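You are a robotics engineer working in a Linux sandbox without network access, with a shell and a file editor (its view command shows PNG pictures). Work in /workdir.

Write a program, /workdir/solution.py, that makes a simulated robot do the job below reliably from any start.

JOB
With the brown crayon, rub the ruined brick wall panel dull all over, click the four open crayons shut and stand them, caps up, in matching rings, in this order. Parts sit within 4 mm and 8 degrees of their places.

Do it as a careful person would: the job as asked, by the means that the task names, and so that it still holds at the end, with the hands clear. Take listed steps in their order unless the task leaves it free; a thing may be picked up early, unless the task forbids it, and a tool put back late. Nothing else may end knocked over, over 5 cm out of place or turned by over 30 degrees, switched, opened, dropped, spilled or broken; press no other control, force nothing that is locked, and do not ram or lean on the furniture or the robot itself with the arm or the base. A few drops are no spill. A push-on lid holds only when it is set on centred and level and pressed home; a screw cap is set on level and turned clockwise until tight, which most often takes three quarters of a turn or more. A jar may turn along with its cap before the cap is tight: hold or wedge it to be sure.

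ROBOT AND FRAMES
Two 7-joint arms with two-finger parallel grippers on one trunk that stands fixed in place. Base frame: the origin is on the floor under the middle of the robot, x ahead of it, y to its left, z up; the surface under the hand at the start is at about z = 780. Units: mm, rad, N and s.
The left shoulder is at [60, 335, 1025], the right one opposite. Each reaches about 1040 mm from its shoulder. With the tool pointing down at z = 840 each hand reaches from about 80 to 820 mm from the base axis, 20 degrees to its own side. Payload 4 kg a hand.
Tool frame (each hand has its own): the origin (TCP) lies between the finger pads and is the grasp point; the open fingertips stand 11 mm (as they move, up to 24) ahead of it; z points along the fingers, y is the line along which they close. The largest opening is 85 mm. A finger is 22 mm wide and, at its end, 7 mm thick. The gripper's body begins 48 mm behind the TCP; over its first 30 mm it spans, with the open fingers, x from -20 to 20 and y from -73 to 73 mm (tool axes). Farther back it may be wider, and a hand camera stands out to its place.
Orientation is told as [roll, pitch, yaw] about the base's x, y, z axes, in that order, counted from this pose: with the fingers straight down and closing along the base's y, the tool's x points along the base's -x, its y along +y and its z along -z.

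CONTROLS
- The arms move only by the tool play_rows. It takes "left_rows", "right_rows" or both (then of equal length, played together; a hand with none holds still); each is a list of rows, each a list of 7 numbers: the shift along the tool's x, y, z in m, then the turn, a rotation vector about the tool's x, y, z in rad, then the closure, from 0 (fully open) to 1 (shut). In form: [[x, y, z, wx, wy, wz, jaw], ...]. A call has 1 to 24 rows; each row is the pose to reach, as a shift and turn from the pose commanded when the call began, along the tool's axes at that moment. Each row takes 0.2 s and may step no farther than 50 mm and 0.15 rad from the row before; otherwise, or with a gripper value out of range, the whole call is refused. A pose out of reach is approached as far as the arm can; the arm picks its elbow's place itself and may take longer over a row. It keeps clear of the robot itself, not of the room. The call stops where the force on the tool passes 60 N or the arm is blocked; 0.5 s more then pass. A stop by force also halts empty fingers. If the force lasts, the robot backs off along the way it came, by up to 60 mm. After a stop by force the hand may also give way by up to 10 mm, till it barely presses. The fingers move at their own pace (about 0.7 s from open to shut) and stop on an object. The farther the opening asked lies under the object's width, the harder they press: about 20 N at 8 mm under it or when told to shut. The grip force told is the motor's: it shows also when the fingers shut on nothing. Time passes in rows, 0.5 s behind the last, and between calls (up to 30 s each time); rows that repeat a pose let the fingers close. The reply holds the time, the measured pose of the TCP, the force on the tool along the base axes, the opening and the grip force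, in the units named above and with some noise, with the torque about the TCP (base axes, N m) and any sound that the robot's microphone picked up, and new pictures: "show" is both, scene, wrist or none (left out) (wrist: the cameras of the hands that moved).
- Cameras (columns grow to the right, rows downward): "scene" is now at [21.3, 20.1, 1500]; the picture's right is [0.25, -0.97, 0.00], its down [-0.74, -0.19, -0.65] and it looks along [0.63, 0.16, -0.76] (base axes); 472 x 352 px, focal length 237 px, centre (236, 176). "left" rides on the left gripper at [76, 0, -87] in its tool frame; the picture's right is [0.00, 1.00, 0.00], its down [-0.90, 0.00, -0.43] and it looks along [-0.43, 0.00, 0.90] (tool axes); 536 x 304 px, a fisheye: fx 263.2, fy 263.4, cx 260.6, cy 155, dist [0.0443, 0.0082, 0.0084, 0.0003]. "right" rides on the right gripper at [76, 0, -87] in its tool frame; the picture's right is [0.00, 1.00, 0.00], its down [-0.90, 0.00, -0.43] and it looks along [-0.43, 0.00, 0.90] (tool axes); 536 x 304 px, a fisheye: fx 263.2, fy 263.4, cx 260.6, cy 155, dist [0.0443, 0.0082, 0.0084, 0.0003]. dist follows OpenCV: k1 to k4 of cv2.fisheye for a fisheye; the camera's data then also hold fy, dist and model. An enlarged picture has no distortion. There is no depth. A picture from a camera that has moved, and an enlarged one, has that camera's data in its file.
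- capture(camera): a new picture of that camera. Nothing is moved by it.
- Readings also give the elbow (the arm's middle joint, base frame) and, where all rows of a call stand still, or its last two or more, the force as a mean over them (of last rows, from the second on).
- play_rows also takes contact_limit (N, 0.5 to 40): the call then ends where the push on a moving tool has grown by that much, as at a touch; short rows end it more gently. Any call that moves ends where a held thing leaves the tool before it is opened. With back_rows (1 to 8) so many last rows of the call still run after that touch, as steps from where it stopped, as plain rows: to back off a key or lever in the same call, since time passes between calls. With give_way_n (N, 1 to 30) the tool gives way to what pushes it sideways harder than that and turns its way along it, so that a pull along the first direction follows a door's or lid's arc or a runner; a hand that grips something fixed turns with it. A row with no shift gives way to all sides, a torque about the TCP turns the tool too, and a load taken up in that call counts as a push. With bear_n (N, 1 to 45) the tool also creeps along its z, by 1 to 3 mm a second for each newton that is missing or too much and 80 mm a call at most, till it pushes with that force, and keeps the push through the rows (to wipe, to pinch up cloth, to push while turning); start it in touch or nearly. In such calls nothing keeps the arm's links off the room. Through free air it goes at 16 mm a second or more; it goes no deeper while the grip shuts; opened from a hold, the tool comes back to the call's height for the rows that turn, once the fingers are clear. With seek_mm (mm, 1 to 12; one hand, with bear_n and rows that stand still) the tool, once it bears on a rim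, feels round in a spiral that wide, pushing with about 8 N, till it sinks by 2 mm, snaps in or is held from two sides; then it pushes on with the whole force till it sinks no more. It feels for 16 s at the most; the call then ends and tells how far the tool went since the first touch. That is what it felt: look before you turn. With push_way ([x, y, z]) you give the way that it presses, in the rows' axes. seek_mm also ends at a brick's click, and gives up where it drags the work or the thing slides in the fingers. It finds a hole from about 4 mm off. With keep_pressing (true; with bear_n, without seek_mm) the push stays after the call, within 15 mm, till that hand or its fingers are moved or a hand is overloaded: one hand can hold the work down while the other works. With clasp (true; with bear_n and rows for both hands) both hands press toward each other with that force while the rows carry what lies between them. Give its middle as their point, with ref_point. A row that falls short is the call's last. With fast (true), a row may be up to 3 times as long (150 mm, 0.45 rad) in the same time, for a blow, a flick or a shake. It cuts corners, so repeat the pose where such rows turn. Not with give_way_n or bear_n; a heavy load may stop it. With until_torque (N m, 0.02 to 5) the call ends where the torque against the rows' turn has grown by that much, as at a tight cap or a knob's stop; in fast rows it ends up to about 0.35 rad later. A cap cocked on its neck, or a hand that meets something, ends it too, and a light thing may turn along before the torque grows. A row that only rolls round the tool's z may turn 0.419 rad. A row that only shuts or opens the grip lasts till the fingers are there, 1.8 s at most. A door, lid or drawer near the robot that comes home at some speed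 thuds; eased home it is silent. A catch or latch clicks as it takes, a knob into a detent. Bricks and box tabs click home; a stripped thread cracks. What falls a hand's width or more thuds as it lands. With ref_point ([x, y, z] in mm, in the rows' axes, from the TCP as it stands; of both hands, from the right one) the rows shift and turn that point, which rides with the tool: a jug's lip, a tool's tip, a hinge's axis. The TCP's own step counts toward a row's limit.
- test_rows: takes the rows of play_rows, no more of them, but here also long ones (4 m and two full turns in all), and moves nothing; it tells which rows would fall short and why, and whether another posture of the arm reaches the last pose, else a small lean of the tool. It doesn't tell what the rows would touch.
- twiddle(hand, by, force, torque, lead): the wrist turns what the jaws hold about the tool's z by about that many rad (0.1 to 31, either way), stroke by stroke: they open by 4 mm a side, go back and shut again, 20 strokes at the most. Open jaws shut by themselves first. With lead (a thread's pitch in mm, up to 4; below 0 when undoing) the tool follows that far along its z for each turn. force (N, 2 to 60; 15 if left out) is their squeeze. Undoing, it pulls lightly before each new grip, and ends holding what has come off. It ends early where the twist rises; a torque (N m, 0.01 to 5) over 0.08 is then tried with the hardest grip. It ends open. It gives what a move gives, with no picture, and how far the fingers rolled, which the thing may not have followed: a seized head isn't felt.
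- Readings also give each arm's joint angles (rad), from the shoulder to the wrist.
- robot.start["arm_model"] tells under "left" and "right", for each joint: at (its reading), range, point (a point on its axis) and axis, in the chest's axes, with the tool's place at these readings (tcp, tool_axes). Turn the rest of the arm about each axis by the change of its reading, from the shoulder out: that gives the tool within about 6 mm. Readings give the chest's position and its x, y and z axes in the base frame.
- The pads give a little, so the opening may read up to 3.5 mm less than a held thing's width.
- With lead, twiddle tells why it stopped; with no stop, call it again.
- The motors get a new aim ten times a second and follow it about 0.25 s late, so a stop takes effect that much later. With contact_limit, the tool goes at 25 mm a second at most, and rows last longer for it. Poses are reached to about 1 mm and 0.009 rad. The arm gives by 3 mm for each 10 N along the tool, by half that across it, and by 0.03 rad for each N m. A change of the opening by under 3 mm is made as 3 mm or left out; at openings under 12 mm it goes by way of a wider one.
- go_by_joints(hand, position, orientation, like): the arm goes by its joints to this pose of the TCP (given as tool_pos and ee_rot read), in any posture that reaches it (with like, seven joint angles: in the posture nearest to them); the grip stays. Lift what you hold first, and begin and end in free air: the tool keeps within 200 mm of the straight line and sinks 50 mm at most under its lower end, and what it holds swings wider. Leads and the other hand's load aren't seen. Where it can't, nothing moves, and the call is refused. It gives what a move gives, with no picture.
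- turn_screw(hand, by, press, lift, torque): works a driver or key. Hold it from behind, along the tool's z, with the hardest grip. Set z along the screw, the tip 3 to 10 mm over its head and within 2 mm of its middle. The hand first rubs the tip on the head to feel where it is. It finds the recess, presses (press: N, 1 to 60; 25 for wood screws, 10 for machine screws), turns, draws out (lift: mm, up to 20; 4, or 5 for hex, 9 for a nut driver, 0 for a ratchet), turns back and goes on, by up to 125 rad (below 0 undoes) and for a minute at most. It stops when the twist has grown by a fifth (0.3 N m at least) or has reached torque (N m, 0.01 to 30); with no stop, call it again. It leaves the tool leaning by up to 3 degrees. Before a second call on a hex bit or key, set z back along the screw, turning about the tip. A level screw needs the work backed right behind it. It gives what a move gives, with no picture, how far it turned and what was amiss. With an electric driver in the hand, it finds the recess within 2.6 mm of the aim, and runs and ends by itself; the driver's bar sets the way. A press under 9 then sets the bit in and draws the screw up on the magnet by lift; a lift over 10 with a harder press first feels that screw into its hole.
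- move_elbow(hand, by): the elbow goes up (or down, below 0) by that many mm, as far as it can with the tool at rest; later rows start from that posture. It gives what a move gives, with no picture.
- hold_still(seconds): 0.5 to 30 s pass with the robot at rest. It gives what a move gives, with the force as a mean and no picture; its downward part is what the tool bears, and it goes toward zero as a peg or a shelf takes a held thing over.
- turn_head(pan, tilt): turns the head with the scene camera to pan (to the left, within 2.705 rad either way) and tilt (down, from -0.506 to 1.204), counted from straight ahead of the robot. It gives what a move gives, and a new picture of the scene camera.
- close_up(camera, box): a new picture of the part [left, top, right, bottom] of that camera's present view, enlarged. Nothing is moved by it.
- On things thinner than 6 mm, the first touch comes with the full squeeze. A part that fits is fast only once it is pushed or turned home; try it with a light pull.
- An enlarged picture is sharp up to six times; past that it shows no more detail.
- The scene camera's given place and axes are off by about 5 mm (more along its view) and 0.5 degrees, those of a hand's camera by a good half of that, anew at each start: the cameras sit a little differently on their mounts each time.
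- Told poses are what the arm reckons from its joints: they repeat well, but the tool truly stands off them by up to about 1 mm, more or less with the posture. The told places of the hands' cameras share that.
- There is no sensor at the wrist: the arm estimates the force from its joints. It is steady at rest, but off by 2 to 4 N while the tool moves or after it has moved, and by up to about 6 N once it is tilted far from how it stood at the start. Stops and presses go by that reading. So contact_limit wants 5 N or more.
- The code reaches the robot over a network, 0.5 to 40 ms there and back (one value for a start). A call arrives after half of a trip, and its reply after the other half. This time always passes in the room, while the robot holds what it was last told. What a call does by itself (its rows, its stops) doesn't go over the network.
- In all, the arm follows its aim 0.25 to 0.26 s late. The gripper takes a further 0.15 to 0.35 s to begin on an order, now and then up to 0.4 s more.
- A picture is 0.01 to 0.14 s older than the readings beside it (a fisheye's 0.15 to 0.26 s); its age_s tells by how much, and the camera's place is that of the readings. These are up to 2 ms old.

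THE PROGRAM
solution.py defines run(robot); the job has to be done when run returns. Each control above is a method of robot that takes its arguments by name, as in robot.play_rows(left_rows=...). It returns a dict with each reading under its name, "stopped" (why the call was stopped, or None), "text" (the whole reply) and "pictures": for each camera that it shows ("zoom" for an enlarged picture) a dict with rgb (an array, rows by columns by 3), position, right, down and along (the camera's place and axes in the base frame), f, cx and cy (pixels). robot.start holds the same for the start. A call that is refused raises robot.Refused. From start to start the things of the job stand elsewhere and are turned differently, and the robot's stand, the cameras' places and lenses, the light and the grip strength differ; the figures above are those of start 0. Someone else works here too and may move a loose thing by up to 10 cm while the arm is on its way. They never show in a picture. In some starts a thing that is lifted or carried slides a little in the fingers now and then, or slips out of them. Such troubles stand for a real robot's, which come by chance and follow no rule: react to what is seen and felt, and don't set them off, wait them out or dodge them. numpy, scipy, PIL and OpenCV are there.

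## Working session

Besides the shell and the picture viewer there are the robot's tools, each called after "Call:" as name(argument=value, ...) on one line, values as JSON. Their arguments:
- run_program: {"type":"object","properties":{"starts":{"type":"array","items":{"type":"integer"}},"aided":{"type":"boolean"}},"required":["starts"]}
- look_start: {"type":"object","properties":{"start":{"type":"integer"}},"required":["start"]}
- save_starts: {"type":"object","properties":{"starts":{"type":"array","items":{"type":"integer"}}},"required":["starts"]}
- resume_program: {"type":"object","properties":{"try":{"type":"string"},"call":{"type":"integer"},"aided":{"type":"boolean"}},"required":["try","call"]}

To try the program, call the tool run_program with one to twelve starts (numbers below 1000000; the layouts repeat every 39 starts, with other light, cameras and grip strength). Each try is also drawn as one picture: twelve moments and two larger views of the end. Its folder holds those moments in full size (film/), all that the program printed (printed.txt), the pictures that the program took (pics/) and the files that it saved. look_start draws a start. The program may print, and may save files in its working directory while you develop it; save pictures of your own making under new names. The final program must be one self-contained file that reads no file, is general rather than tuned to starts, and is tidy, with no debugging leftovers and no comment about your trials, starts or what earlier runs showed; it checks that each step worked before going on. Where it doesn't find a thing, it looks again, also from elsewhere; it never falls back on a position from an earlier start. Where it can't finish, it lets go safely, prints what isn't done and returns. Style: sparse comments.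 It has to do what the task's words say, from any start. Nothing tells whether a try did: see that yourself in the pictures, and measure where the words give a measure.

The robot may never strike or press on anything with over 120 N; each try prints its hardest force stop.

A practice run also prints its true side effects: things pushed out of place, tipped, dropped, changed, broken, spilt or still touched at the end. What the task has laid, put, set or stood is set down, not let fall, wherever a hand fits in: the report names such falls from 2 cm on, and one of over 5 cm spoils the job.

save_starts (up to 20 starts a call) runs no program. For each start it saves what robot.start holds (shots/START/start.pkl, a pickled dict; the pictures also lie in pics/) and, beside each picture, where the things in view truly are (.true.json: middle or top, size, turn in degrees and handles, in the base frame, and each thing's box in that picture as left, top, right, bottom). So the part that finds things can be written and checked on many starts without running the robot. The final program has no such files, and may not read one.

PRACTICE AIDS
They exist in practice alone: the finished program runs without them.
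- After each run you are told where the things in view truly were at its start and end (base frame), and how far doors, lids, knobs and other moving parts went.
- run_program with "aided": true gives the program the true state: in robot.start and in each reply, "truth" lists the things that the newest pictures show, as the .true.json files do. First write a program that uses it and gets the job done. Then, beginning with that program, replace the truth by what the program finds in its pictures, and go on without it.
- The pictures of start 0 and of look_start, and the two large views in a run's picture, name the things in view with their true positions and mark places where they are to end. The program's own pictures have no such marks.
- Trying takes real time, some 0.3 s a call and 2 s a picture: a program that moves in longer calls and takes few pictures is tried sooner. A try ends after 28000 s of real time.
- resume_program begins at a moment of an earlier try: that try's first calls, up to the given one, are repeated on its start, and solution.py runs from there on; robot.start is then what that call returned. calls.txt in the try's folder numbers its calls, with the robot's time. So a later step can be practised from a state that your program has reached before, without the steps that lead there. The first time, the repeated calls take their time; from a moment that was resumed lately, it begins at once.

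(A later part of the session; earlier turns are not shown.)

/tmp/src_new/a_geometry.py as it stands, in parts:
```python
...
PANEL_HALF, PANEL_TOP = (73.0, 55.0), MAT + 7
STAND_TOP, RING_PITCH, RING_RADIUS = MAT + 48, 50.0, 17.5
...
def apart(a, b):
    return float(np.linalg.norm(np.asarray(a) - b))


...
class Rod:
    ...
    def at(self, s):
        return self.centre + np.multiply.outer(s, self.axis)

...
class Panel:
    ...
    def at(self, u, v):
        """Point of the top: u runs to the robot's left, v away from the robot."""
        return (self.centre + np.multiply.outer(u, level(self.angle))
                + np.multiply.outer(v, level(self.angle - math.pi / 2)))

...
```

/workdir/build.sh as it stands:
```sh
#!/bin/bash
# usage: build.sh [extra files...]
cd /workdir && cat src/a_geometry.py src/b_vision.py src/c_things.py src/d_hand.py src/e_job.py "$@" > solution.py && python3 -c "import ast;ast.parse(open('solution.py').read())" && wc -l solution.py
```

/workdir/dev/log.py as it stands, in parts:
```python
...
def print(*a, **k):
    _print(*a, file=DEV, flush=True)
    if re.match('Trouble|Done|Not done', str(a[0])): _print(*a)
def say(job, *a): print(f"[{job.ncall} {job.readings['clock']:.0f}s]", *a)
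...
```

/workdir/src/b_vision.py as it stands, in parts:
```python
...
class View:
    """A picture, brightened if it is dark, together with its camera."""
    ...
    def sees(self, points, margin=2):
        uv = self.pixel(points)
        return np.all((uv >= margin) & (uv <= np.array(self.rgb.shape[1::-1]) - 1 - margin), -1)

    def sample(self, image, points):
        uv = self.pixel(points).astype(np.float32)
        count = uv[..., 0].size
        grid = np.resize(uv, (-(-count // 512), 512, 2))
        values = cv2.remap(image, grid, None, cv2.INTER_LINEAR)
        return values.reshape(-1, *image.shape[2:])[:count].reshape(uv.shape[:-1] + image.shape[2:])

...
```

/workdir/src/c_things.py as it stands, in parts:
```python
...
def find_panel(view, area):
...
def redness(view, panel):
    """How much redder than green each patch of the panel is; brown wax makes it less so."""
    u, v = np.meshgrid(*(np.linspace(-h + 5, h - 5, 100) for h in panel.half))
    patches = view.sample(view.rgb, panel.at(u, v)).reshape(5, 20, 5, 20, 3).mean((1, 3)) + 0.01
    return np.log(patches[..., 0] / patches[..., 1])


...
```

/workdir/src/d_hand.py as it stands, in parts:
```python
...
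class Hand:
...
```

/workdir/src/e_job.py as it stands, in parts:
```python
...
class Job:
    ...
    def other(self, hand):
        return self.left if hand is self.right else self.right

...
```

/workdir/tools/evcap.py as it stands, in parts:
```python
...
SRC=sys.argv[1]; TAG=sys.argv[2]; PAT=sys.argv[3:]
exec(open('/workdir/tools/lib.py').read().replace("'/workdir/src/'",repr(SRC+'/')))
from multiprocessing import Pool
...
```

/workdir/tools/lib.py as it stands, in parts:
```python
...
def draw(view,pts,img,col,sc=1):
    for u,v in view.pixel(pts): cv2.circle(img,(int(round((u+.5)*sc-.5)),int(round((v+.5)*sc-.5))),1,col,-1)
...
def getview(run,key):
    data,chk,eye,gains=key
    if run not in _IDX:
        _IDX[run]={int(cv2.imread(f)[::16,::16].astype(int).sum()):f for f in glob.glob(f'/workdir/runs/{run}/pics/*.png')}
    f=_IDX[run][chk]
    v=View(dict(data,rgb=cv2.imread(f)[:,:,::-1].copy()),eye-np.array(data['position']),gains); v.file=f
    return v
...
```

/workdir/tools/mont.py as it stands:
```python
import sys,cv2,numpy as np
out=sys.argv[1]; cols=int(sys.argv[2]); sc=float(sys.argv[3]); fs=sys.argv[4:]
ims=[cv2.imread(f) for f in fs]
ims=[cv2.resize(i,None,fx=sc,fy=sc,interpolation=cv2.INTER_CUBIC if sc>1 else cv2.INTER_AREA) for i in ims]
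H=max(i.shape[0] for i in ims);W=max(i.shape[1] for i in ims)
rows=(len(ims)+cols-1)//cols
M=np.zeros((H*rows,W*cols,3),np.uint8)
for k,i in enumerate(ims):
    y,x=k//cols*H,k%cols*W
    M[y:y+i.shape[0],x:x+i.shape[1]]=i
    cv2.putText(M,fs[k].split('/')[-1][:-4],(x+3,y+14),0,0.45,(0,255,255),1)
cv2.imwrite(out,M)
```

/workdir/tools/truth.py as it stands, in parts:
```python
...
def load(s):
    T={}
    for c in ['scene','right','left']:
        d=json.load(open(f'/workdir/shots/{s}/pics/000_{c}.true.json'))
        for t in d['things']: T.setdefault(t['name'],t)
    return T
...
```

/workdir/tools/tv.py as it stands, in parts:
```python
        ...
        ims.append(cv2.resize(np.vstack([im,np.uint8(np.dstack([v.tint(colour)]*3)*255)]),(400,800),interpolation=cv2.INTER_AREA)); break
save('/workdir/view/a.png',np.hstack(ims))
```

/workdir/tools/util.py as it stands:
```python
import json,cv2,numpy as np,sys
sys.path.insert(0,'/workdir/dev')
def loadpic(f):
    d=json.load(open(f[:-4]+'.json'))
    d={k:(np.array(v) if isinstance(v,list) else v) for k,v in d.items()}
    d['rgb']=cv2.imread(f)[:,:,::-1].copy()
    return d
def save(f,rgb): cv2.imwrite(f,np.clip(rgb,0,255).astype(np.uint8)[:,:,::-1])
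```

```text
truly, parts that move: brown crayon twist knob turns from 0 (shut) to 1260 (open) degrees: 1260 at the start, 1229.7 to 1260 on the way, 1229.7 at the end; green crayon stick slides from 0 (shut) to 28 (open) mm: 14 at the start, 14 to 14 on the way, 14 at the end; green crayon twist knob turns from 0 (shut) to 1260 (open) degrees: 630 at the start, 630 to 630 on the way, 630 at the end; brown crayon stick slides from 0 (shut) to 28 (open) mm: 28 at the start, 27.3 to 28 on the way, 27.3 at the end; red crayon stick slides from 0 (shut) to 28 (open) mm: 14 at the start, 14 to 14 on the way, 14 at the end; heat tool switch slides from 0 (shut) to 14 (open) mm: 0 at the start, 0 to 0 on the way, 0 at the end; red crayon twist knob turns from 0 (shut) to 1260 (open) degrees: 630 at the start, 630 to 630 on the way, 630 at the end; yellow crayon twist knob turns from 0 (shut) to 1260 (open) degrees: 630 at the start, 630 to 630 on the way, 630 at the end
Done.

start 35102: the program ran to its end; ended at 1801 s after 955 calls; force stops 0; side effects: none; picture: runs/039_start35102/film.png
truly, at the start (base frame, mm): brown crayon middle [579.0, -204.0, 794.0], turned -128.0 degrees; ruined brick wall panel middle [713.0, -145.0, 790.0], turned -104.0 degrees; crayon stand middle [710.0, 95.0, 810.0], turned -90.0 degrees; red crayon middle [605.0, 65.0, 794.0], turned 0.0 degrees; green crayon middle [550.0, 65.0, 794.0], turned 0.0 degrees; yellow crayon middle [825.0, -270.0, 794.0], turned 0.0 degrees; red crayon cap middle [680.0, -10.0, 794.0], turned 90.0 degrees; brown crayon cap middle [680.0, -290.0, 806.0], turned -90.0 degrees; green crayon cap middle [565.0, -60.0, 794.0], turned 90.0 degrees; yellow crayon cap middle [750.0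, -260.0, 794.0], turned 90.0 degrees; brown crayon twist knob middle [547.0, -244.0, 794.0], turned to 1260.0 degrees (shut 0.0, open 1260.0); brown crayon stick middle [613.0, -162.0, 794.0], slid to 28.0 (shut 0.0, open 28.0); wet paste panel middle [570.0, -425.0, 782.0], turned -96.0 degrees; glass craft mat middle [695.0, -100.0, 783.0], turned -90.0 degrees; green crayon stick middle [550.0, 26.0, 794.0], slid to 14.0 (shut 0.0, open 28.0); green crayon twist knob middle [550.0, 117.0, 794.0], turned to 630.0 degrees (shut 0.0, open 1260.0)
truly, at the end (base frame, mm): brown crayon middle [661.0, 59.0, 856.0], turned 38.0 degrees; ruined brick wall panel middle [713.0, -146.0, 790.0], turned -104.0 degrees; crayon stand middle [685.0, 86.0, 810.0], turned -87.0 degrees; red crayon middle [659.0, 110.0, 856.0], turned 100.0 degrees; green crayon middle [708.0, 113.0, 856.0], turned 95.0 degrees; yellow crayon middle [711.0, 62.0, 856.0], turned 84.0 degrees; red crayon cap middle [659.0, 110.0, 911.0], turned -91.0 degrees; brown crayon cap middle [661.0, 59.0, 911.0], turned 82.0 degrees; green crayon cap middle [708.0, 113.0, 911.0], turned -105.0 degrees; yellow crayon cap middle [711.0, 62.0, 911.0], turned -106.0 degrees; blank grey board middle [565.0, 380.0, 781.0], turned -93.0 degrees; wet paste panel middle [570.0, -425.0, 782.0], turned -96.0 degrees; glazed brick panel middle [575.0, 230.0, 782.0], turned -85.0 degrees; paste spreader middle [575.0, 500.0, 784.0], turned -12.0 degrees; blank grey board middle [655.0, 385.0, 781.0], turned -86.0 degrees; backing board middle [670.0, 245.0, 781.0], turned -94.0 degrees
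truly, parts that move: brown crayon twist knob turns from 0 (shut) to 1260 (open) degrees: 1260 at the start, 1193.9 to 1260 on the way, 1193.9 at the end; brown crayon stick slides from 0 (shut) to 28 (open) mm: 28 at the start, 26.5 to 28 on the way, 26.5 at the end; green crayon stick slides from 0 (shut) to 28 (open) mm: 14 at the start, 14 to 14 on the way, 14 at the end; green crayon twist knob turns from 0 (shut) to 1260 (open) degrees: 630 at the start, 630 to 630 on the way, 630 at the end; red crayon twist knob turns from 0 (shut) to 1260 (open) degrees: 630 at the start, 630 to 630 on the way, 630 at the end; red crayon stick slides from 0 (shut) to 28 (open) mm: 14 at the start, 14 to 14 on the way, 14 at the end; white crayon twist knob turns from 0 (shut) to 1260 (open) degrees: 630 at the start, 630 to 630 on the way, 630 at the end; yellow crayon twist knob turns from 0 (shut) to 1260 (open) degrees: 630 at the start, 630 to 630 on the way, 630 at the end
Trouble: the fingers did not get round the red crayon.
Trouble: the fingers did not get round the red crayon.
Trouble: the green ring is not where it was.
Done.

start 46825: the program ran to its end; ended at 1539 s after 774 calls; force stops 0; side effects: none; picture: runs/039_start46825/film.png
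truly, at the start (base frame, mm): brown crayon middle [579.0, -104.0, 794.0], turned -128.0 degrees; ruined brick wall panel middle [714.0, -45.0, 790.0], turned -104.0 degrees; crayon stand middle [710.0, 195.0, 810.0], turned -90.0 degrees; red crayon middle [605.0, 165.0, 794.0], turned 0.0 degrees; green crayon middle [550.0, 165.0, 794.0], turned 0.0 degrees; yellow crayon middle [825.0, -170.0, 794.0], turned 0.0 degrees; red crayon cap middle [680.0, 90.0, 794.0], turned 90.0 degrees; brown crayon cap middle [680.0, -190.0, 806.0], turned -90.0 degrees; green crayon cap middle [565.0, 40.0, 794.0], turned 90.0 degrees; yellow crayon cap middle [750.0, -160.0, 794.0], turned 90.0 degrees; green crayon stick middle [550.0, 126.0, 794.0], slid to 14.0 (shut 0.0, open 28.0); brown crayon twist knob middle [547.0, -144.0, 794.0], turned to 1260.0 degrees (shut 0.0, open 1260.0); green crayon twist knob middle [550.0, 217.0, 794.0], turned to 630.0 degrees (shut 0.0, open 1260.0); red crayon stick middle [605.0, 126.0, 794.0], slid to 14.0 (shut 0.0, open 28.0); wet paste panel middle [570.0, -325.0, 782.0], turned -96.0 degrees; red crayon twist knob middle [605.0, 217.0, 794.0], turned to 630.0 degrees (shut 0.0, open 1260.0)
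truly, at the end (base frame, mm): brown crayon middle [685.0, 171.0, 856.0], turned 10.0 degrees; ruined brick wall panel middle [714.0, -45.0, 790.0], turned -104.0 degrees; crayon stand middle [710.0, 196.0, 810.0], turned -90.0 degrees; red crayon middle [685.0, 220.0, 856.0], turned 96.0 degrees; green crayon middle [735.0, 220.0, 856.0], turned 95.0 degrees; yellow crayon middle [735.0, 171.0, 856.0], turned 71.0 degrees; red crayon cap middle [685.0, 220.0, 911.0], turned -105.0 degrees; brown crayon cap middle [685.0, 171.0, 911.0], turned 47.0 degrees; green crayon cap middle [735.0, 220.0, 911.0], turned -104.0 degrees; yellow crayon cap middle [735.0, 171.0, 911.0], turned -87.0 degrees; wet paste panel middle [570.0, -325.0, 782.0], turned -96.0 degrees; glazed brick panel middle [575.0, 330.0, 782.0], turned -85.0 degrees; heat tool middle [649.0, -524.0, 807.0], turned -102.0 degrees; red crayon stick middle [685.0, 220.0, 895.0], slid to 14.0 (shut 0.0, open 28.0); blank grey board middle [565.0, 480.0, 781.0], turned -93.0 degrees; brown crayon stick middle [685.0, 171.0, 909.0], slid to 27.8 (shut 0.0, open 28.0)
truly, parts that move: green crayon stick slides from 0 (shut) to 28 (open) mm: 14 at the start, 14 to 14 on the way, 14 at the end; brown crayon twist knob turns from 0 (shut) to 1260 (open) degrees: 1260 at the start, 1249.3 to 1260 on the way, 1249.3 at the end; green crayon twist knob turns from 0 (shut) to 1260 (open) degrees: 630 at the start, 630 to 630 on the way, 630 at the end; red crayon stick slides from 0 (shut) to 28 (open) mm: 14 at the start, 14 to 14 on the way, 14 at the end; red crayon twist knob turns from 0 (shut) to 1260 (open) degrees: 630 at the start, 630 to 630 on the way, 630 at the end; heat tool switch slides from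 0 (shut) to 14 (open) mm: 0 at the start, 0 to 0 on the way, 0 at the end; brown crayon stick slides from 0 (shut) to 28 (open) mm: 28 at the start, 27.8 to 28 on the way, 27.8 at the end; yellow crayon twist knob turns from 0 (shut) to 1260 (open) degrees: 630 at the start, 630 to 630 on the way, 630 at the end
Done.
```

```bash
cd /workdir; cat > tools/panels.py <<'E'
# before/after pictures of the panel, from the two high enlarged views
exec(open('/workdir/tools/lib.py').read())
import os,json
tiles=[]
for d in sorted(glob.glob(f'/workdir/runs/{sys.argv[1]}*')):
    fs=sorted(glob.glob(d+'/pics/*.png'),key=lambda f:int(os.path.basename(f).split('_')[0]))
    got=[]
    for a,b in zip(fs,fs[1:]):
        if 'zoom' in b and 'zoom' not in a and 'scene' not in a:
            V=View(loadpic(b))
            if V.eye[2]<1100: continue
            c=V.eye+V.axes[2]*(793-V.eye[2])/V.axes[2][2]
            r=sorted(find_panel(V,(c[0]-200,c[0]+200,c[1]-200,c[1]+200)),key=lambda t:-t[0])
            if r and r[0][0]>0.7 and V.sees(r[0][1].at(np.array([73,73,-73,-73]),np.array([55,-55,55,-55]))).all(): got.append((b,V,r[0][1]))
    eye=got[-1][1].eye
    same=[g for g in got if apart(g[1].eye,eye)<4]
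    pair=[same[-2] if len(same)>1 else got[0],got[-1]]
    u,v=np.meshgrid(np.arange(76,-76,-0.5),np.arange(58,-58,-0.5))
    ims=[np.uint8(np.clip(V.sample(V.rgb,P.at(u,v))*1.15,0,1)*255).copy() for _,V,P in pair]
    dr=redness(*pair[0][1:])-redness(*pair[1][1:])
    print(d[14:],[os.path.basename(p[0]) for p in pair],pair[0][2].centre,pair[1][2].centre,'redness drop min/median',dr.min().round(3),np.median(dr).round(3))
    cv2.putText(ims[0],d[18:],(2,12),0,0.45,(255,255,0),1)
    tiles.append(np.hstack(ims))
tiles+=[tiles[0]*0]*(-len(tiles)%3)
save('/workdir/view/a.png',np.vstack([np.hstack(tiles[k:k+3]) for k in range(0,len(tiles),3)]))
E
python3 tools/panels.py 039
```

```text
039_start1018 ['069_zoom.png', '368_zoom.png'] [ 667.23 -146.77  793.  ] [ 666.9  -146.88  793.  ] redness drop min/median -0.001 0.065
039_start11730 ['047_zoom.png', '352_zoom.png'] [662.71 -43.23 793.  ] [663.38 -43.65 793.  ] redness drop min/median 0.027 0.102
039_start2039 ['047_zoom.png', '352_zoom.png'] [662.26 -95.39 793.  ] [662.77 -94.85 793.  ] redness drop min/median 0.055 0.124
039_start23400 ['047_zoom.png', '352_zoom.png'] [667.21  56.13 793.  ] [667.5   55.92 793.  ] redness drop min/median 0.025 0.104
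039_start3127 ['047_zoom.png', '369_zoom.png'] [661.49 -41.23 793.  ] [575.43 -52.98 793.  ] redness drop min/median 0.018 0.103
039_start35102 ['064_zoom.png', '365_zoom.png'] [ 714.9  -148.33  793.  ] [ 714.61 -149.43  793.  ] redness drop min/median 0.046 0.099Traceback (most recent call last):
  File "/workdir/tools/panels.py", line 15, in <module>
    eye=got[-1][1].eye
        ~~~^^^^
IndexError: list index out of range
```

View /workdir/view/a.png

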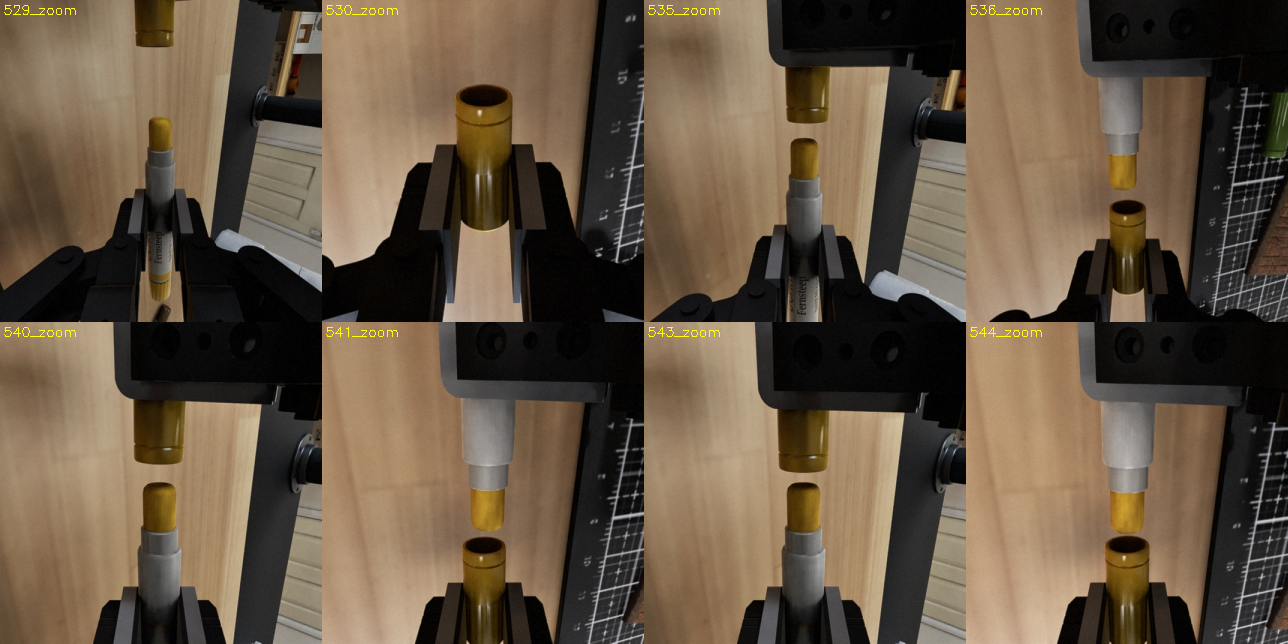

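View /workdir/runs/039_start35102/film.png

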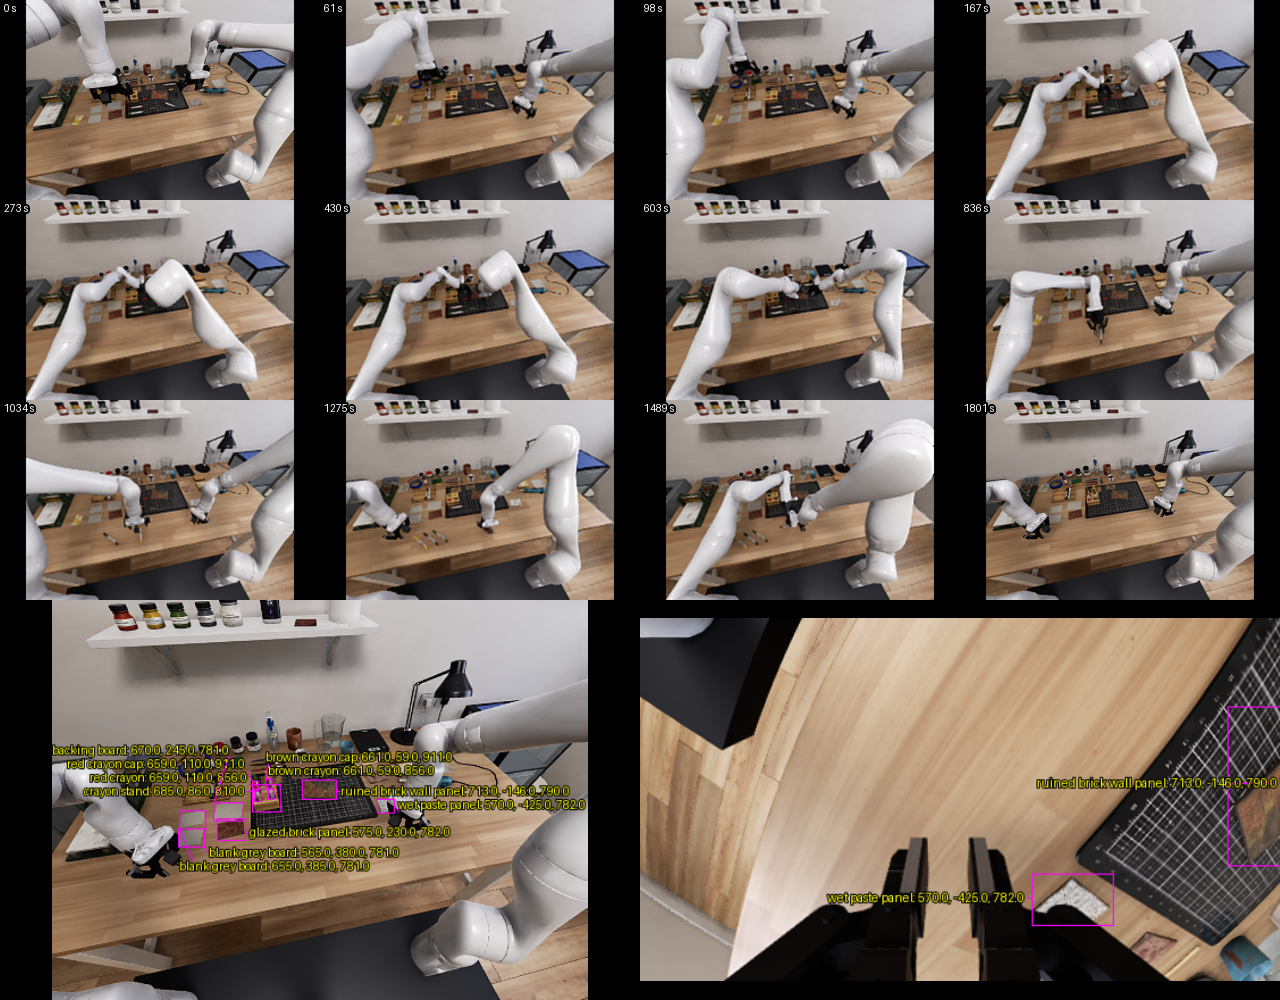

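```bash
cd /workdir; sed -i 's/r\[0\]\[0\]>0.7/r[0][0]>0.45/; s/V=View(loadpic(b))/V=View(loadpic(b),0.0,white_gains(View(loadpic(a))))/' tools/panels.py; python3 tools/panels.py 039; python3 - <<'E'
import glob,os,json
fs=sorted(glob.glob('/workdir/runs/039_start35102/pics/*.json'),key=lambda f:int(os.path.basename(f).split('_')[0]))
for f in fs:
    n=int(os.path.basename(f).split('_')[0])
    if 630<n<860:
        j=json.load(open(f)); print(os.path.basename(f)[:-5],[round(v) for v in j['position']],end=' | ')
E
```

```text
039_start1018 ['069_zoom.png', '368_zoom.png'] [ 667.31 -146.84  793.  ] [ 666.98 -146.84  793.  ] redness drop min/median -0.001 0.064
039_start11730 ['047_zoom.png', '352_zoom.png'] [662.71 -43.21 793.  ] [663.4  -43.63 793.  ] redness drop min/median 0.026 0.101
039_start2039 ['047_zoom.png', '352_zoom.png'] [662.27 -95.38 793.  ] [662.79 -94.84 793.  ] redness drop min/median 0.053 0.122
039_start23400 ['047_zoom.png', '352_zoom.png'] [667.27  56.01 793.  ] [667.82  55.67 793.  ] redness drop min/median 0.022 0.102
039_start3127 ['047_zoom.png', '369_zoom.png'] [661.52 -41.24 793.  ] [575.43 -52.98 793.  ] redness drop min/median 0.021 0.105
039_start35102 ['064_zoom.png', '365_zoom.png'] [ 714.95 -148.3   793.  ] [ 714.66 -149.35  793.  ] redness drop min/median 0.041 0.095
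039_start4299 ['049_zoom.png', '353_zoom.png'] [663.42   7.28 793.  ] [664.48   7.03 793.  ] redness drop min/median 0.026 0.096
039_start46825 ['051_zoom.png', '356_zoom.png'] [711.47 -41.41 793.  ] [711.76 -41.5  793.  ] redness drop min/median 0.061 0.118
039_start5468 ['049_zoom.png', '352_zoom.png'] [667.14  52.95 793.  ] [667.45  52.68 793.  ] redness drop min/median 0.051 0.114
039_start6640 ['061_zoom.png', '364_zoom.png'] [ 711.88 -145.91  793.  ] [ 711.57 -145.49  793.  ] redness drop min/median 0.064 0.112
039_start7813 ['059_zoom.png', '362_zoom.png'] [712.03 -94.04 793.  ] [711.93 -93.91 793.  ] redness drop min/median 0.031 0.093
039_start8984 ['049_zoom.png', '356_zoom.png'] [707.79 -47.03 793.  ] [707.75 -47.61 793.  ] redness drop min/median 0.053 0.109
643_zoom [679, 56, 981] | 653_zoom [447, -130, 920] | 664_zoom [300, -130, 975] | 678_zoom [602, -6, 981] | 693_zoom [302, -130, 920] | 706_zoom [300, -130, 976] | 720_zoom [605, -2, 982] | 737_zoom [302, -130, 920] | 748_zoom [586, -2, 980] | 764_zoom [323, 49, 926] | 776_zoom [300, -130, 976] | 789_zoom [301, 50, 975] | 800_zoom [480, -98, 903] | 801_zoom [365, -54, 934] | 806_zoom [481, -96, 903] | 807_zoom [363, -37, 937] | 809_zoom [481, -96, 903] | 810_zoom [366, -33, 936] | 812_zoom [481, -96, 903] | 813_zoom [366, -36, 937] | 829_zoom [400, 411, 919] | 841_zoom [443, 244, 970] | 853_zoom [659, -116, 1035] | 859_zoom [402, 202, 950] | 
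```

View /workdir/view/a.png

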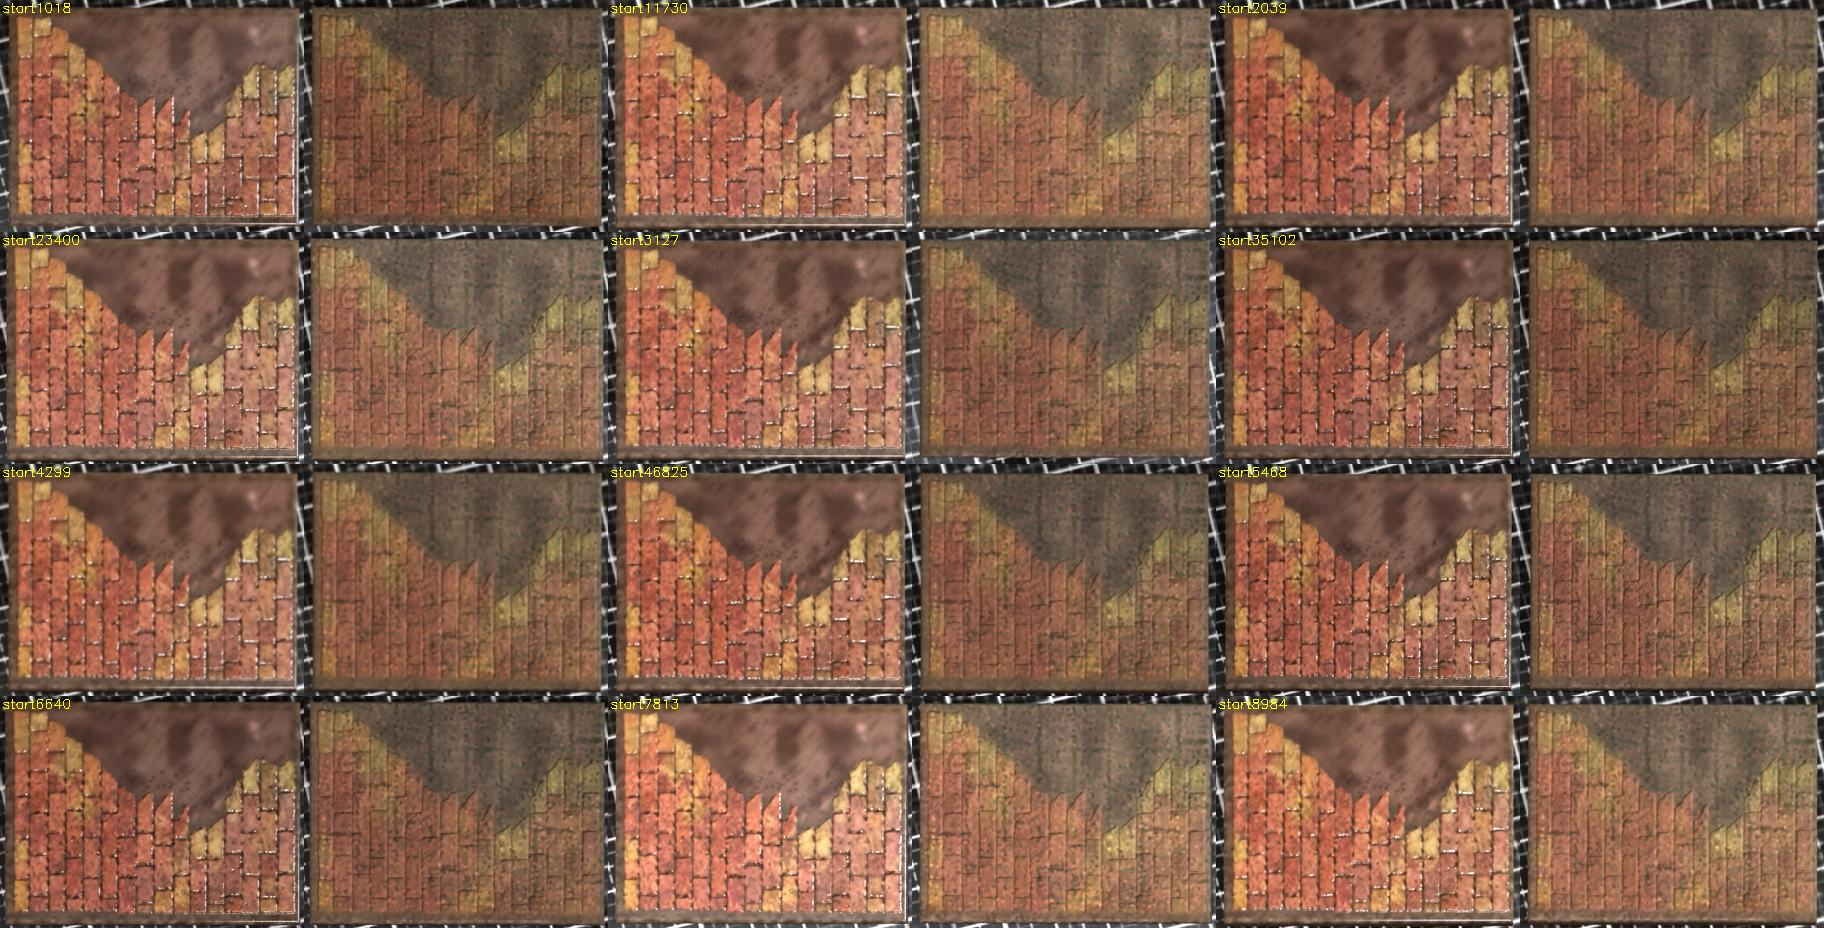

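```bash
cd /workdir; R=runs/039_start35102/pics; python3 tools/mont.py view/a.png 4 0.6 $R/643_zoom.png $R/678_zoom.png $R/693_zoom.png $R/720_zoom.png $R/737_zoom.png $R/748_zoom.png $R/764_zoom.png $R/853_zoom.png; sed -n 600,745p runs/039_start35102/calls.txt | awk '{printf "%s %s %s; ", $1,$2,substr($4,1,4)}'
```

```text
600 1253.2 play; 601 1254.3 play; 602 1255.4 play; 603 1255.4 test; 604 1262.1 play; 605 1265.2 play; 606 1266.2 play; 607 1266.2 clos; 608 1268.1 play; 609 1269.4 play; 610 1270.3 play; 611 1272.4 play; 612 1273.3 play; 613 1274.8 play; 614 1276.1 play; 615 1280.9 play; 616 1280.9 test; 617 1280.9 test; 618 1286.4 play; 619 1287.3 play; 620 1287.3 clos; 621 1290.4 play; 622 1291.7 play; 623 1292.6 play; 624 1294.1 play; 625 1295.1 play; 626 1296.2 play; 627 1297.1 play; 628 1298.0 play; 629 1299.1 play; 630 1300.2 play; 631 1301.5 play; 632 1306.2 play; 633 1306.2 test; 634 1311.0 play; 635 1311.0 clos; 636 1312.1 play; 637 1313.7 play; 638 1314.6 play; 639 1315.7 play; 640 1317.0 play; 641 1318.1 play; 642 1322.8 play; 643 1322.8 test; 644 1322.9 test; 645 1322.9 test; 646 1328.2 play; 647 1329.1 play; 648 1329.1 clos; 649 1330.9 play; 650 1332.2 play; 651 1333.1 play; 652 1335.2 play; 653 1336.1 play; 654 1337.6 play; 655 1338.9 play; 656 1343.7 play; 657 1343.7 test; 658 1343.7 test; 659 1349.0 play; 660 1350.0 play; 661 1350.0 clos; 662 1353.4 play; 663 1354.7 play; 664 1355.7 play; 665 1356.6 play; 666 1357.5 play; 667 1359.0 play; 668 1360.0 play; 669 1361.0 play; 670 1361.9 play; 671 1362.8 play; 672 1364.0 play; 673 1365.1 play; 674 1366.2 play; 675 1370.9 play; 676 1370.9 test; 677 1375.7 play; 678 1375.7 clos; 679 1376.8 play; 680 1378.3 play; 681 1379.2 play; 682 1380.6 play; 683 1381.9 play; 684 1383.0 play; 685 1387.7 play; 686 1387.8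 test; 687 1393.1 play; 688 1394.0 play; 689 1394.0 clos; 690 1397.0 play; 691 1398.3 play; 692 1399.4 play; 693 1400.3 play; 694 1402.1 play; 695 1403.1 play; 696 1404.1 play; 697 1405.4 play; 698 1406.5 play; 699 1407.4 play; 700 1408.7 play; 701 1410.0 play; 702 1410.0 test; 703 1414.8 play; 704 1414.8 clos; 705 1416.2 play; 706 1417.8 play; 707 1418.7 play; 708 1420.0 play; 709 1421.3 play; 710 1422.4 play; 711 1427.2 play; 712 1427.2 test; 713 1427.2 test; 714 1432.5 play; 715 1433.5 play; 716 1433.5 clos; 717 1435.5 play; 718 1436.8 play; 719 1437.7 play; 720 1439.8 play; 721 1440.7 play; 722 1442.0 play; 723 1443.3 play; 724 1448.0 play; 725 1448.1 test; 726 1448.1 test; 727 1453.4 play; 728 1454.3 play; 729 1454.3 clos; 730 1456.5 play; 731 1457.8 play; 732 1458.8 play; 733 1460.8 play; 734 1461.7 play; 735 1463.6 play; 736 1465.0 play; 737 1469.9 play; 738 1473.0 play; 739 1474.1 play; 740 1474.1 clos; 741 1474.7 clos; 742 1476.0 play; 743 1477.3 play; 744 1478.2 play; 745 1479.1 play; 
```

View /workdir/view/a.png

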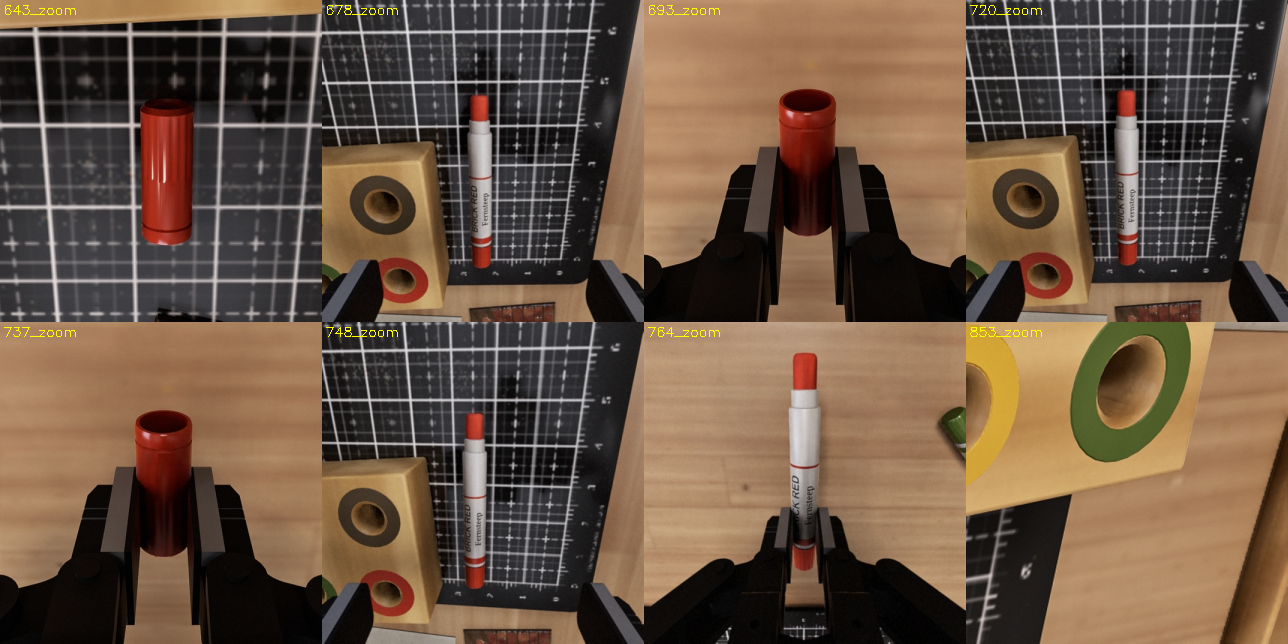

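```bash
cd /workdir; cat > tools/track.py <<'E'
exec(open('/workdir/tools/lib.py').read())
import os
d=glob.glob(f'/workdir/runs/{sys.argv[1]}')[0]; what=sys.argv[2]; x,y=map(float,sys.argv[3:5])
fs=sorted(glob.glob(d+'/pics/*.png'),key=lambda f:int(os.path.basename(f).split('_')[0]))
for f in fs:
    V=View(loadpic(f)); c=np.array([x,y,STAND_TOP if what=='stand' else PANEL_TOP])
    if 'scene' in f or not V.sees(c,10) or V.axes[2]@(c-V.eye)<0: continue
    r=sorted((find_stand if what=='stand' else find_panel)(V,(x-160,x+160,y-160,y+160)),key=lambda t:-t[0])
    if r and r[0][0]>0.45: print(os.path.basename(f),round(float(r[0][0]),2),r[0][1].centre[:2],'eye',V.eye)
E
python3 tools/track.py 039_start35102 stand 700 90; echo; python3 tools/track.py 039_start3127 panel 620 -50; echo;  python3 tools/track.py 039_start23400 panel 620 60
```

```text
021_left.png 0.99 [707.33  92.39] eye [ 513.2  149.  1156.2]
022_zoom.png 1.0 [708.29  93.16] eye [ 513.3  149.  1156.1]
038_right.png 0.91 [710.9   89.72] eye [ 513.9 -149.9 1156.2]
052_left.png 1.0 [708.02  92.68] eye [ 593.9  193.8 1158.1]
058_right.png 0.94 [711.84  89.81] eye [ 593.7 -192.8 1157.7]
063_right.png 0.94 [711.87  89.89] eye [ 593.6 -194.3 1157.6]
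364_right.png 0.96 [683.16  81.31] eye [ 594.2 -193.7 1157.8]
853_zoom.png 0.57 [687.85  82.97] eye [ 658.6 -115.7 1034.9]
869_left.png 1.0 [682.96  83.85] eye [ 594.8  192.7 1156.8]
870_zoom.png 1.0 [683.45  84.43] eye [ 594.8  192.7 1156.7]
887_zoom.png 0.67 [687.43  82.76] eye [ 630.4 -123.5 1033.3]
890_zoom.png 0.85 [687.03  85.67] eye [575.4  98.6 949.1]
891_zoom.png 0.82 [687.63  82.85] eye [ 630.5 -123.4 1033.3]
894_zoom.png 0.79 [687.61  82.8 ] eye [ 630.5 -123.4 1033.2]
903_zoom.png 0.7 [687.46  82.79] eye [ 630.4 -123.5 1033.2]
922_zoom.png 0.64 [687.68  82.89] eye [ 633.7 -173.  1034.6]
926_zoom.png 0.76 [687.03  85.98] eye [579.   50.  949.5]
927_zoom.png 0.81 [687.86  82.77] eye [ 633.7 -173.1 1034.6]
931_zoom.png 0.73 [686.97  85.96] eye [578.8  48.1 939.8]
932_zoom.png 0.73 [687.89  82.93] eye [ 633.7 -173.1 1034.6]
941_zoom.png 0.71 [687.88  82.89] eye [ 633.7 -173.1 1034.5]
966_zoom.png 0.7 [687.14  82.71] eye [ 580.3 -125.6 1033.7]
970_zoom.png 0.69 [686.02  85.02] eye [525.8  95.4 939.8]
971_zoom.png 0.68 [687.16  82.77] eye [ 580.3 -125.6 1033.7]
978_zoom.png 0.66 [687.25  82.7 ] eye [ 580.3 -125.6 1033.6]
1003_zoom.png 0.66 [686.91  85.93] eye [528.6  46.1 949.4]
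1004_zoom.png 0.73 [687.41  82.51] eye [ 582.7 -175.8 1034.4]
1006_zoom.png 0.59 [685.55 134.7 ] eye [528.7  46.8 941.9]
1007_zoom.png 0.72 [687.39  82.71] eye [ 582.6 -175.8 1034.4]
1016_zoom.png 0.7 [687.26  82.69] eye [ 582.6 -175.8 1034.3]

000_left.png 0.76 [661.28 -40.58] eye [ 360.8  142.7 1209.2]
000_right.png 0.72 [659.93 -42.71] eye [ 389.8 -279.3 1166.7]
015_right.png 0.9 [659.7  -42.11] eye [ 322.8 -110.3 1156.8]
021_left.png 0.8 [662.97 -40.8 ] eye [ 514.4  150.4 1156.8]
023_zoom.png 1.0 [662.86 -40.27] eye [ 514.4  150.4 1156.7]
038_right.png 0.97 [660.81 -41.99] eye [ 513.4 -149.5 1156.3]
046_right.png 0.94 [661.41 -41.55] eye [ 512.9  -20.3 1157.5]
047_zoom.png 0.89 [661.51 -41.26] eye [ 512.9  -20.4 1157.5]
069_zoom.png 0.67 [663.71 -45.88] eye [ 668.    62.2 1018.9]
076_left.png 0.62 [665.91 -41.23] eye [679.2  34.7 933.2]
085_zoom.png 0.63 [661.83 -41.59] eye [531.  -51.2 874.6]
121_left.png 0.58 [664.36 -46.69] eye [679.5  34.5 933.2]
123_zoom.png 0.66 [661.5  -41.04] eye [531.6 -53.1 875.1]
156_left.png 0.63 [664.48 -46.98] eye [679.7  34.4 933.2]
158_zoom.png 0.68 [662.3  -42.05] eye [531.4 -51.9 874.3]
189_left.png 0.68 [664.67 -47.22] eye [679.9  34.2 933.2]
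191_zoom.png 0.66 [661.92 -42.07] eye [531.5 -54.5 875.6]
227_zoom.png 1.0 [667.52 -45.55] eye [ 616.9 -141.4 1020.2]
235_zoom.png 0.68 [580.59 -57.69] eye [ 615.4 -141.2 1019.3]
236_right.png 0.88 [579.91 -57.14] eye [ 615.4 -141.2 1019.3]
237_zoom.png 0.87 [580.36 -57.67] eye [ 615.4 -141.2 1019.3]
241_zoom.png 0.99 [580.7  -57.07] eye [ 529.1 -153.2 1019.6]
247_right.png 0.87 [580.96 -56.65] eye [ 552.1 -133.4  932.6]
285_right.png 0.86 [580.69 -56.42] eye [ 552.2 -133.3  932.6]
317_right.png 0.86 [580.89 -56.24] eye [ 552.3 -133.1  932.6]
348_right.png 0.86 [580.81 -56.35] eye [ 552.4 -133.1  932.6]
368_right.png 0.98 [574.98 -53.39] eye [ 512.9  -20.2 1157.5]
369_zoom.png 1.0 [575.43 -52.98] eye [ 512.9  -20.2 1157.5]

000_left.png 0.61 [666.26  55.83] eye [ 316.3  239.  1214.5]
000_right.png 0.61 [667.34  57.67] eye [ 365.  -128.5 1189.3]
007_left.png 0.88 [667.35  54.07] eye [ 324.6  110.4 1157.3]
015_right.png 0.54 [667.7   55.71] eye [ 323.9 -110.  1156.7]
021_left.png 0.8 [668.58  55.97] eye [ 513.1  150.1 1157.5]
023_zoom.png 0.77 [666.82  56.62] eye [ 513.1  150.1 1157.5]
039_right.png 0.88 [666.94  59.03] eye [ 513.5 -149.3 1157.4]
046_left.png 0.92 [667.31  55.81] eye [ 514.6   20.3 1157.3]
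047_zoom.png 0.89 [667.22  56.13] eye [ 514.6   20.3 1157.3]
070_zoom.png 0.71 [664.32  58.99] eye [ 669.8  163.9 1020.2]
076_left.png 0.63 [665.81  58.41] eye [679.7 136.3 934.1]
085_zoom.png 0.74 [665.03  57.86] eye [530.7  51.2 873.9]
120_left.png 0.63 [664.74  57.94] eye [679.9 136.1 934.2]
122_zoom.png 0.82 [665.03  56.55] eye [530.7  50.4 872.5]
155_left.png 0.69 [664.73  57.52] eye [680.2 136.  934.2]
157_zoom.png 0.72 [666.2   57.83] eye [529.8  49.8 873. ]
189_left.png 0.7 [664.77  57.34] eye [680.2 136.  934.2]
191_zoom.png 0.74 [668.08  57.56] eye [530.1  50.9 872.5]
224_zoom.png 0.99 [662.86  53.49] eye [ 615.4  -39.  1019.3]
230_right.png 0.88 [663.93  54.85] eye [637.7 -20.2 933. ]
238_zoom.png 0.84 [664.76  52.58] eye [548.7 126.1 872.6]
269_right.png 0.85 [663.85  54.9 ] eye [637.9 -20.2 932.9]
271_zoom.png 0.81 [663.92  53.65] eye [548.9 126.7 872.5]
301_right.png 0.86 [664.02  55.  ] eye [638.  -20.1 932.8]
303_zoom.png 0.8 [666.37  53.15] eye [549.3 127.2 873.2]
332_right.png 0.85 [664.08  54.81] eye [638.2 -20.  932.8]
334_zoom.png 0.81 [666.54  53.01] eye [550.3 127.1 872.9]
351_left.png 0.86 [667.18  55.56] eye [ 514.2   20.5 1156.5]
352_zoom.png 0.94 [667.5   55.92] eye [ 514.2   20.5 1156.5]
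```

```bash
cd /workdir; python3 - <<'E'
exec(open('/workdir/tools/lib.py').read())
import os
d='/workdir/runs/039_start35102'
fs=sorted(glob.glob(d+'/pics/*.png'),key=lambda f:int(os.path.basename(f).split('_')[0]))
ims=[]
for f in fs:
    n=int(os.path.basename(f).split('_')[0])
    if not 63<=n<=364: continue
    V=View(loadpic(f)); c=np.array([700,70,810.])
    if not V.sees(c,0) or V.axes[2]@(c-V.eye)<0: continue
    im=np.uint8(np.clip(V.rgb,0,1)*255).copy()
    t=np.linspace(-46,46,24)
    sq=np.vstack([np.c_[710+t,95+0*t+s,834+0*t] for s in(-46,46)]+[np.c_[710+0*t+s,95+t,834+0*t] for s in(-46,46)])
    draw(V,sq,im,(0,255,255)); im=cv2.resize(im,(im.shape[1]*304//im.shape[0],304))
    T=np.zeros((304,536,3),np.uint8); T[:,:im.shape[1]]=im
    cv2.putText(T,os.path.basename(f),(2,14),0,0.5,(255,255,0),1); ims.append(T); print(os.path.basename(f),V.eye)
ims=ims[:12]; ims+=[ims[0]*0]*(-len(ims)%3)
save('/workdir/view/a.png',np.vstack([np.hstack(ims[k:k+3]) for k in range(0,len(ims),3)]))
E
```

```text
063_right.png [ 593.6 -194.3 1157.6]
364_right.png [ 594.2 -193.7 1157.8]
```

View /workdir/view/a.png

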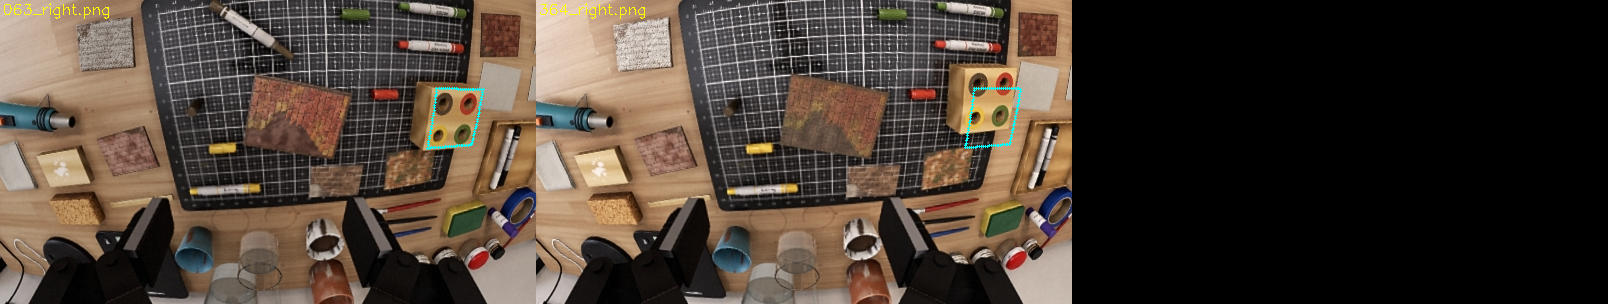

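```bash
cd /workdir; cat dev/rubonly.py; cat > dev/track.py <<'E'


def tweak(job):
    last = {}
    _play2 = Hand.play
    def play(self, poses, **k):
        before = self.pos
        r = _play2(self, poses, **k)
        if job.fresh is not None and 'bear_n' not in k and apart(before, self.pos) > 8:
            for t in job.robot.capture(camera='scene').get('truth') or []:
                if t['name'] == 'crayon stand':
                    say(job, 'STAND', t['centre'], t['yaw'], self.name, before, '->', self.pos, 'other', job.other(self).pos, sys._getframe(2).f_code.co_name)
        return r
    Hand.play = play
    def stop(self, colour): raise SystemExit('enough')
    Job.cap = stop
E
./build.sh dev/log.py dev/track.py
```

```text
def tweak(job):
    def stop(self, colour): raise SystemExit('rub only')
    Job.cap = stop
1807 solution.py
```

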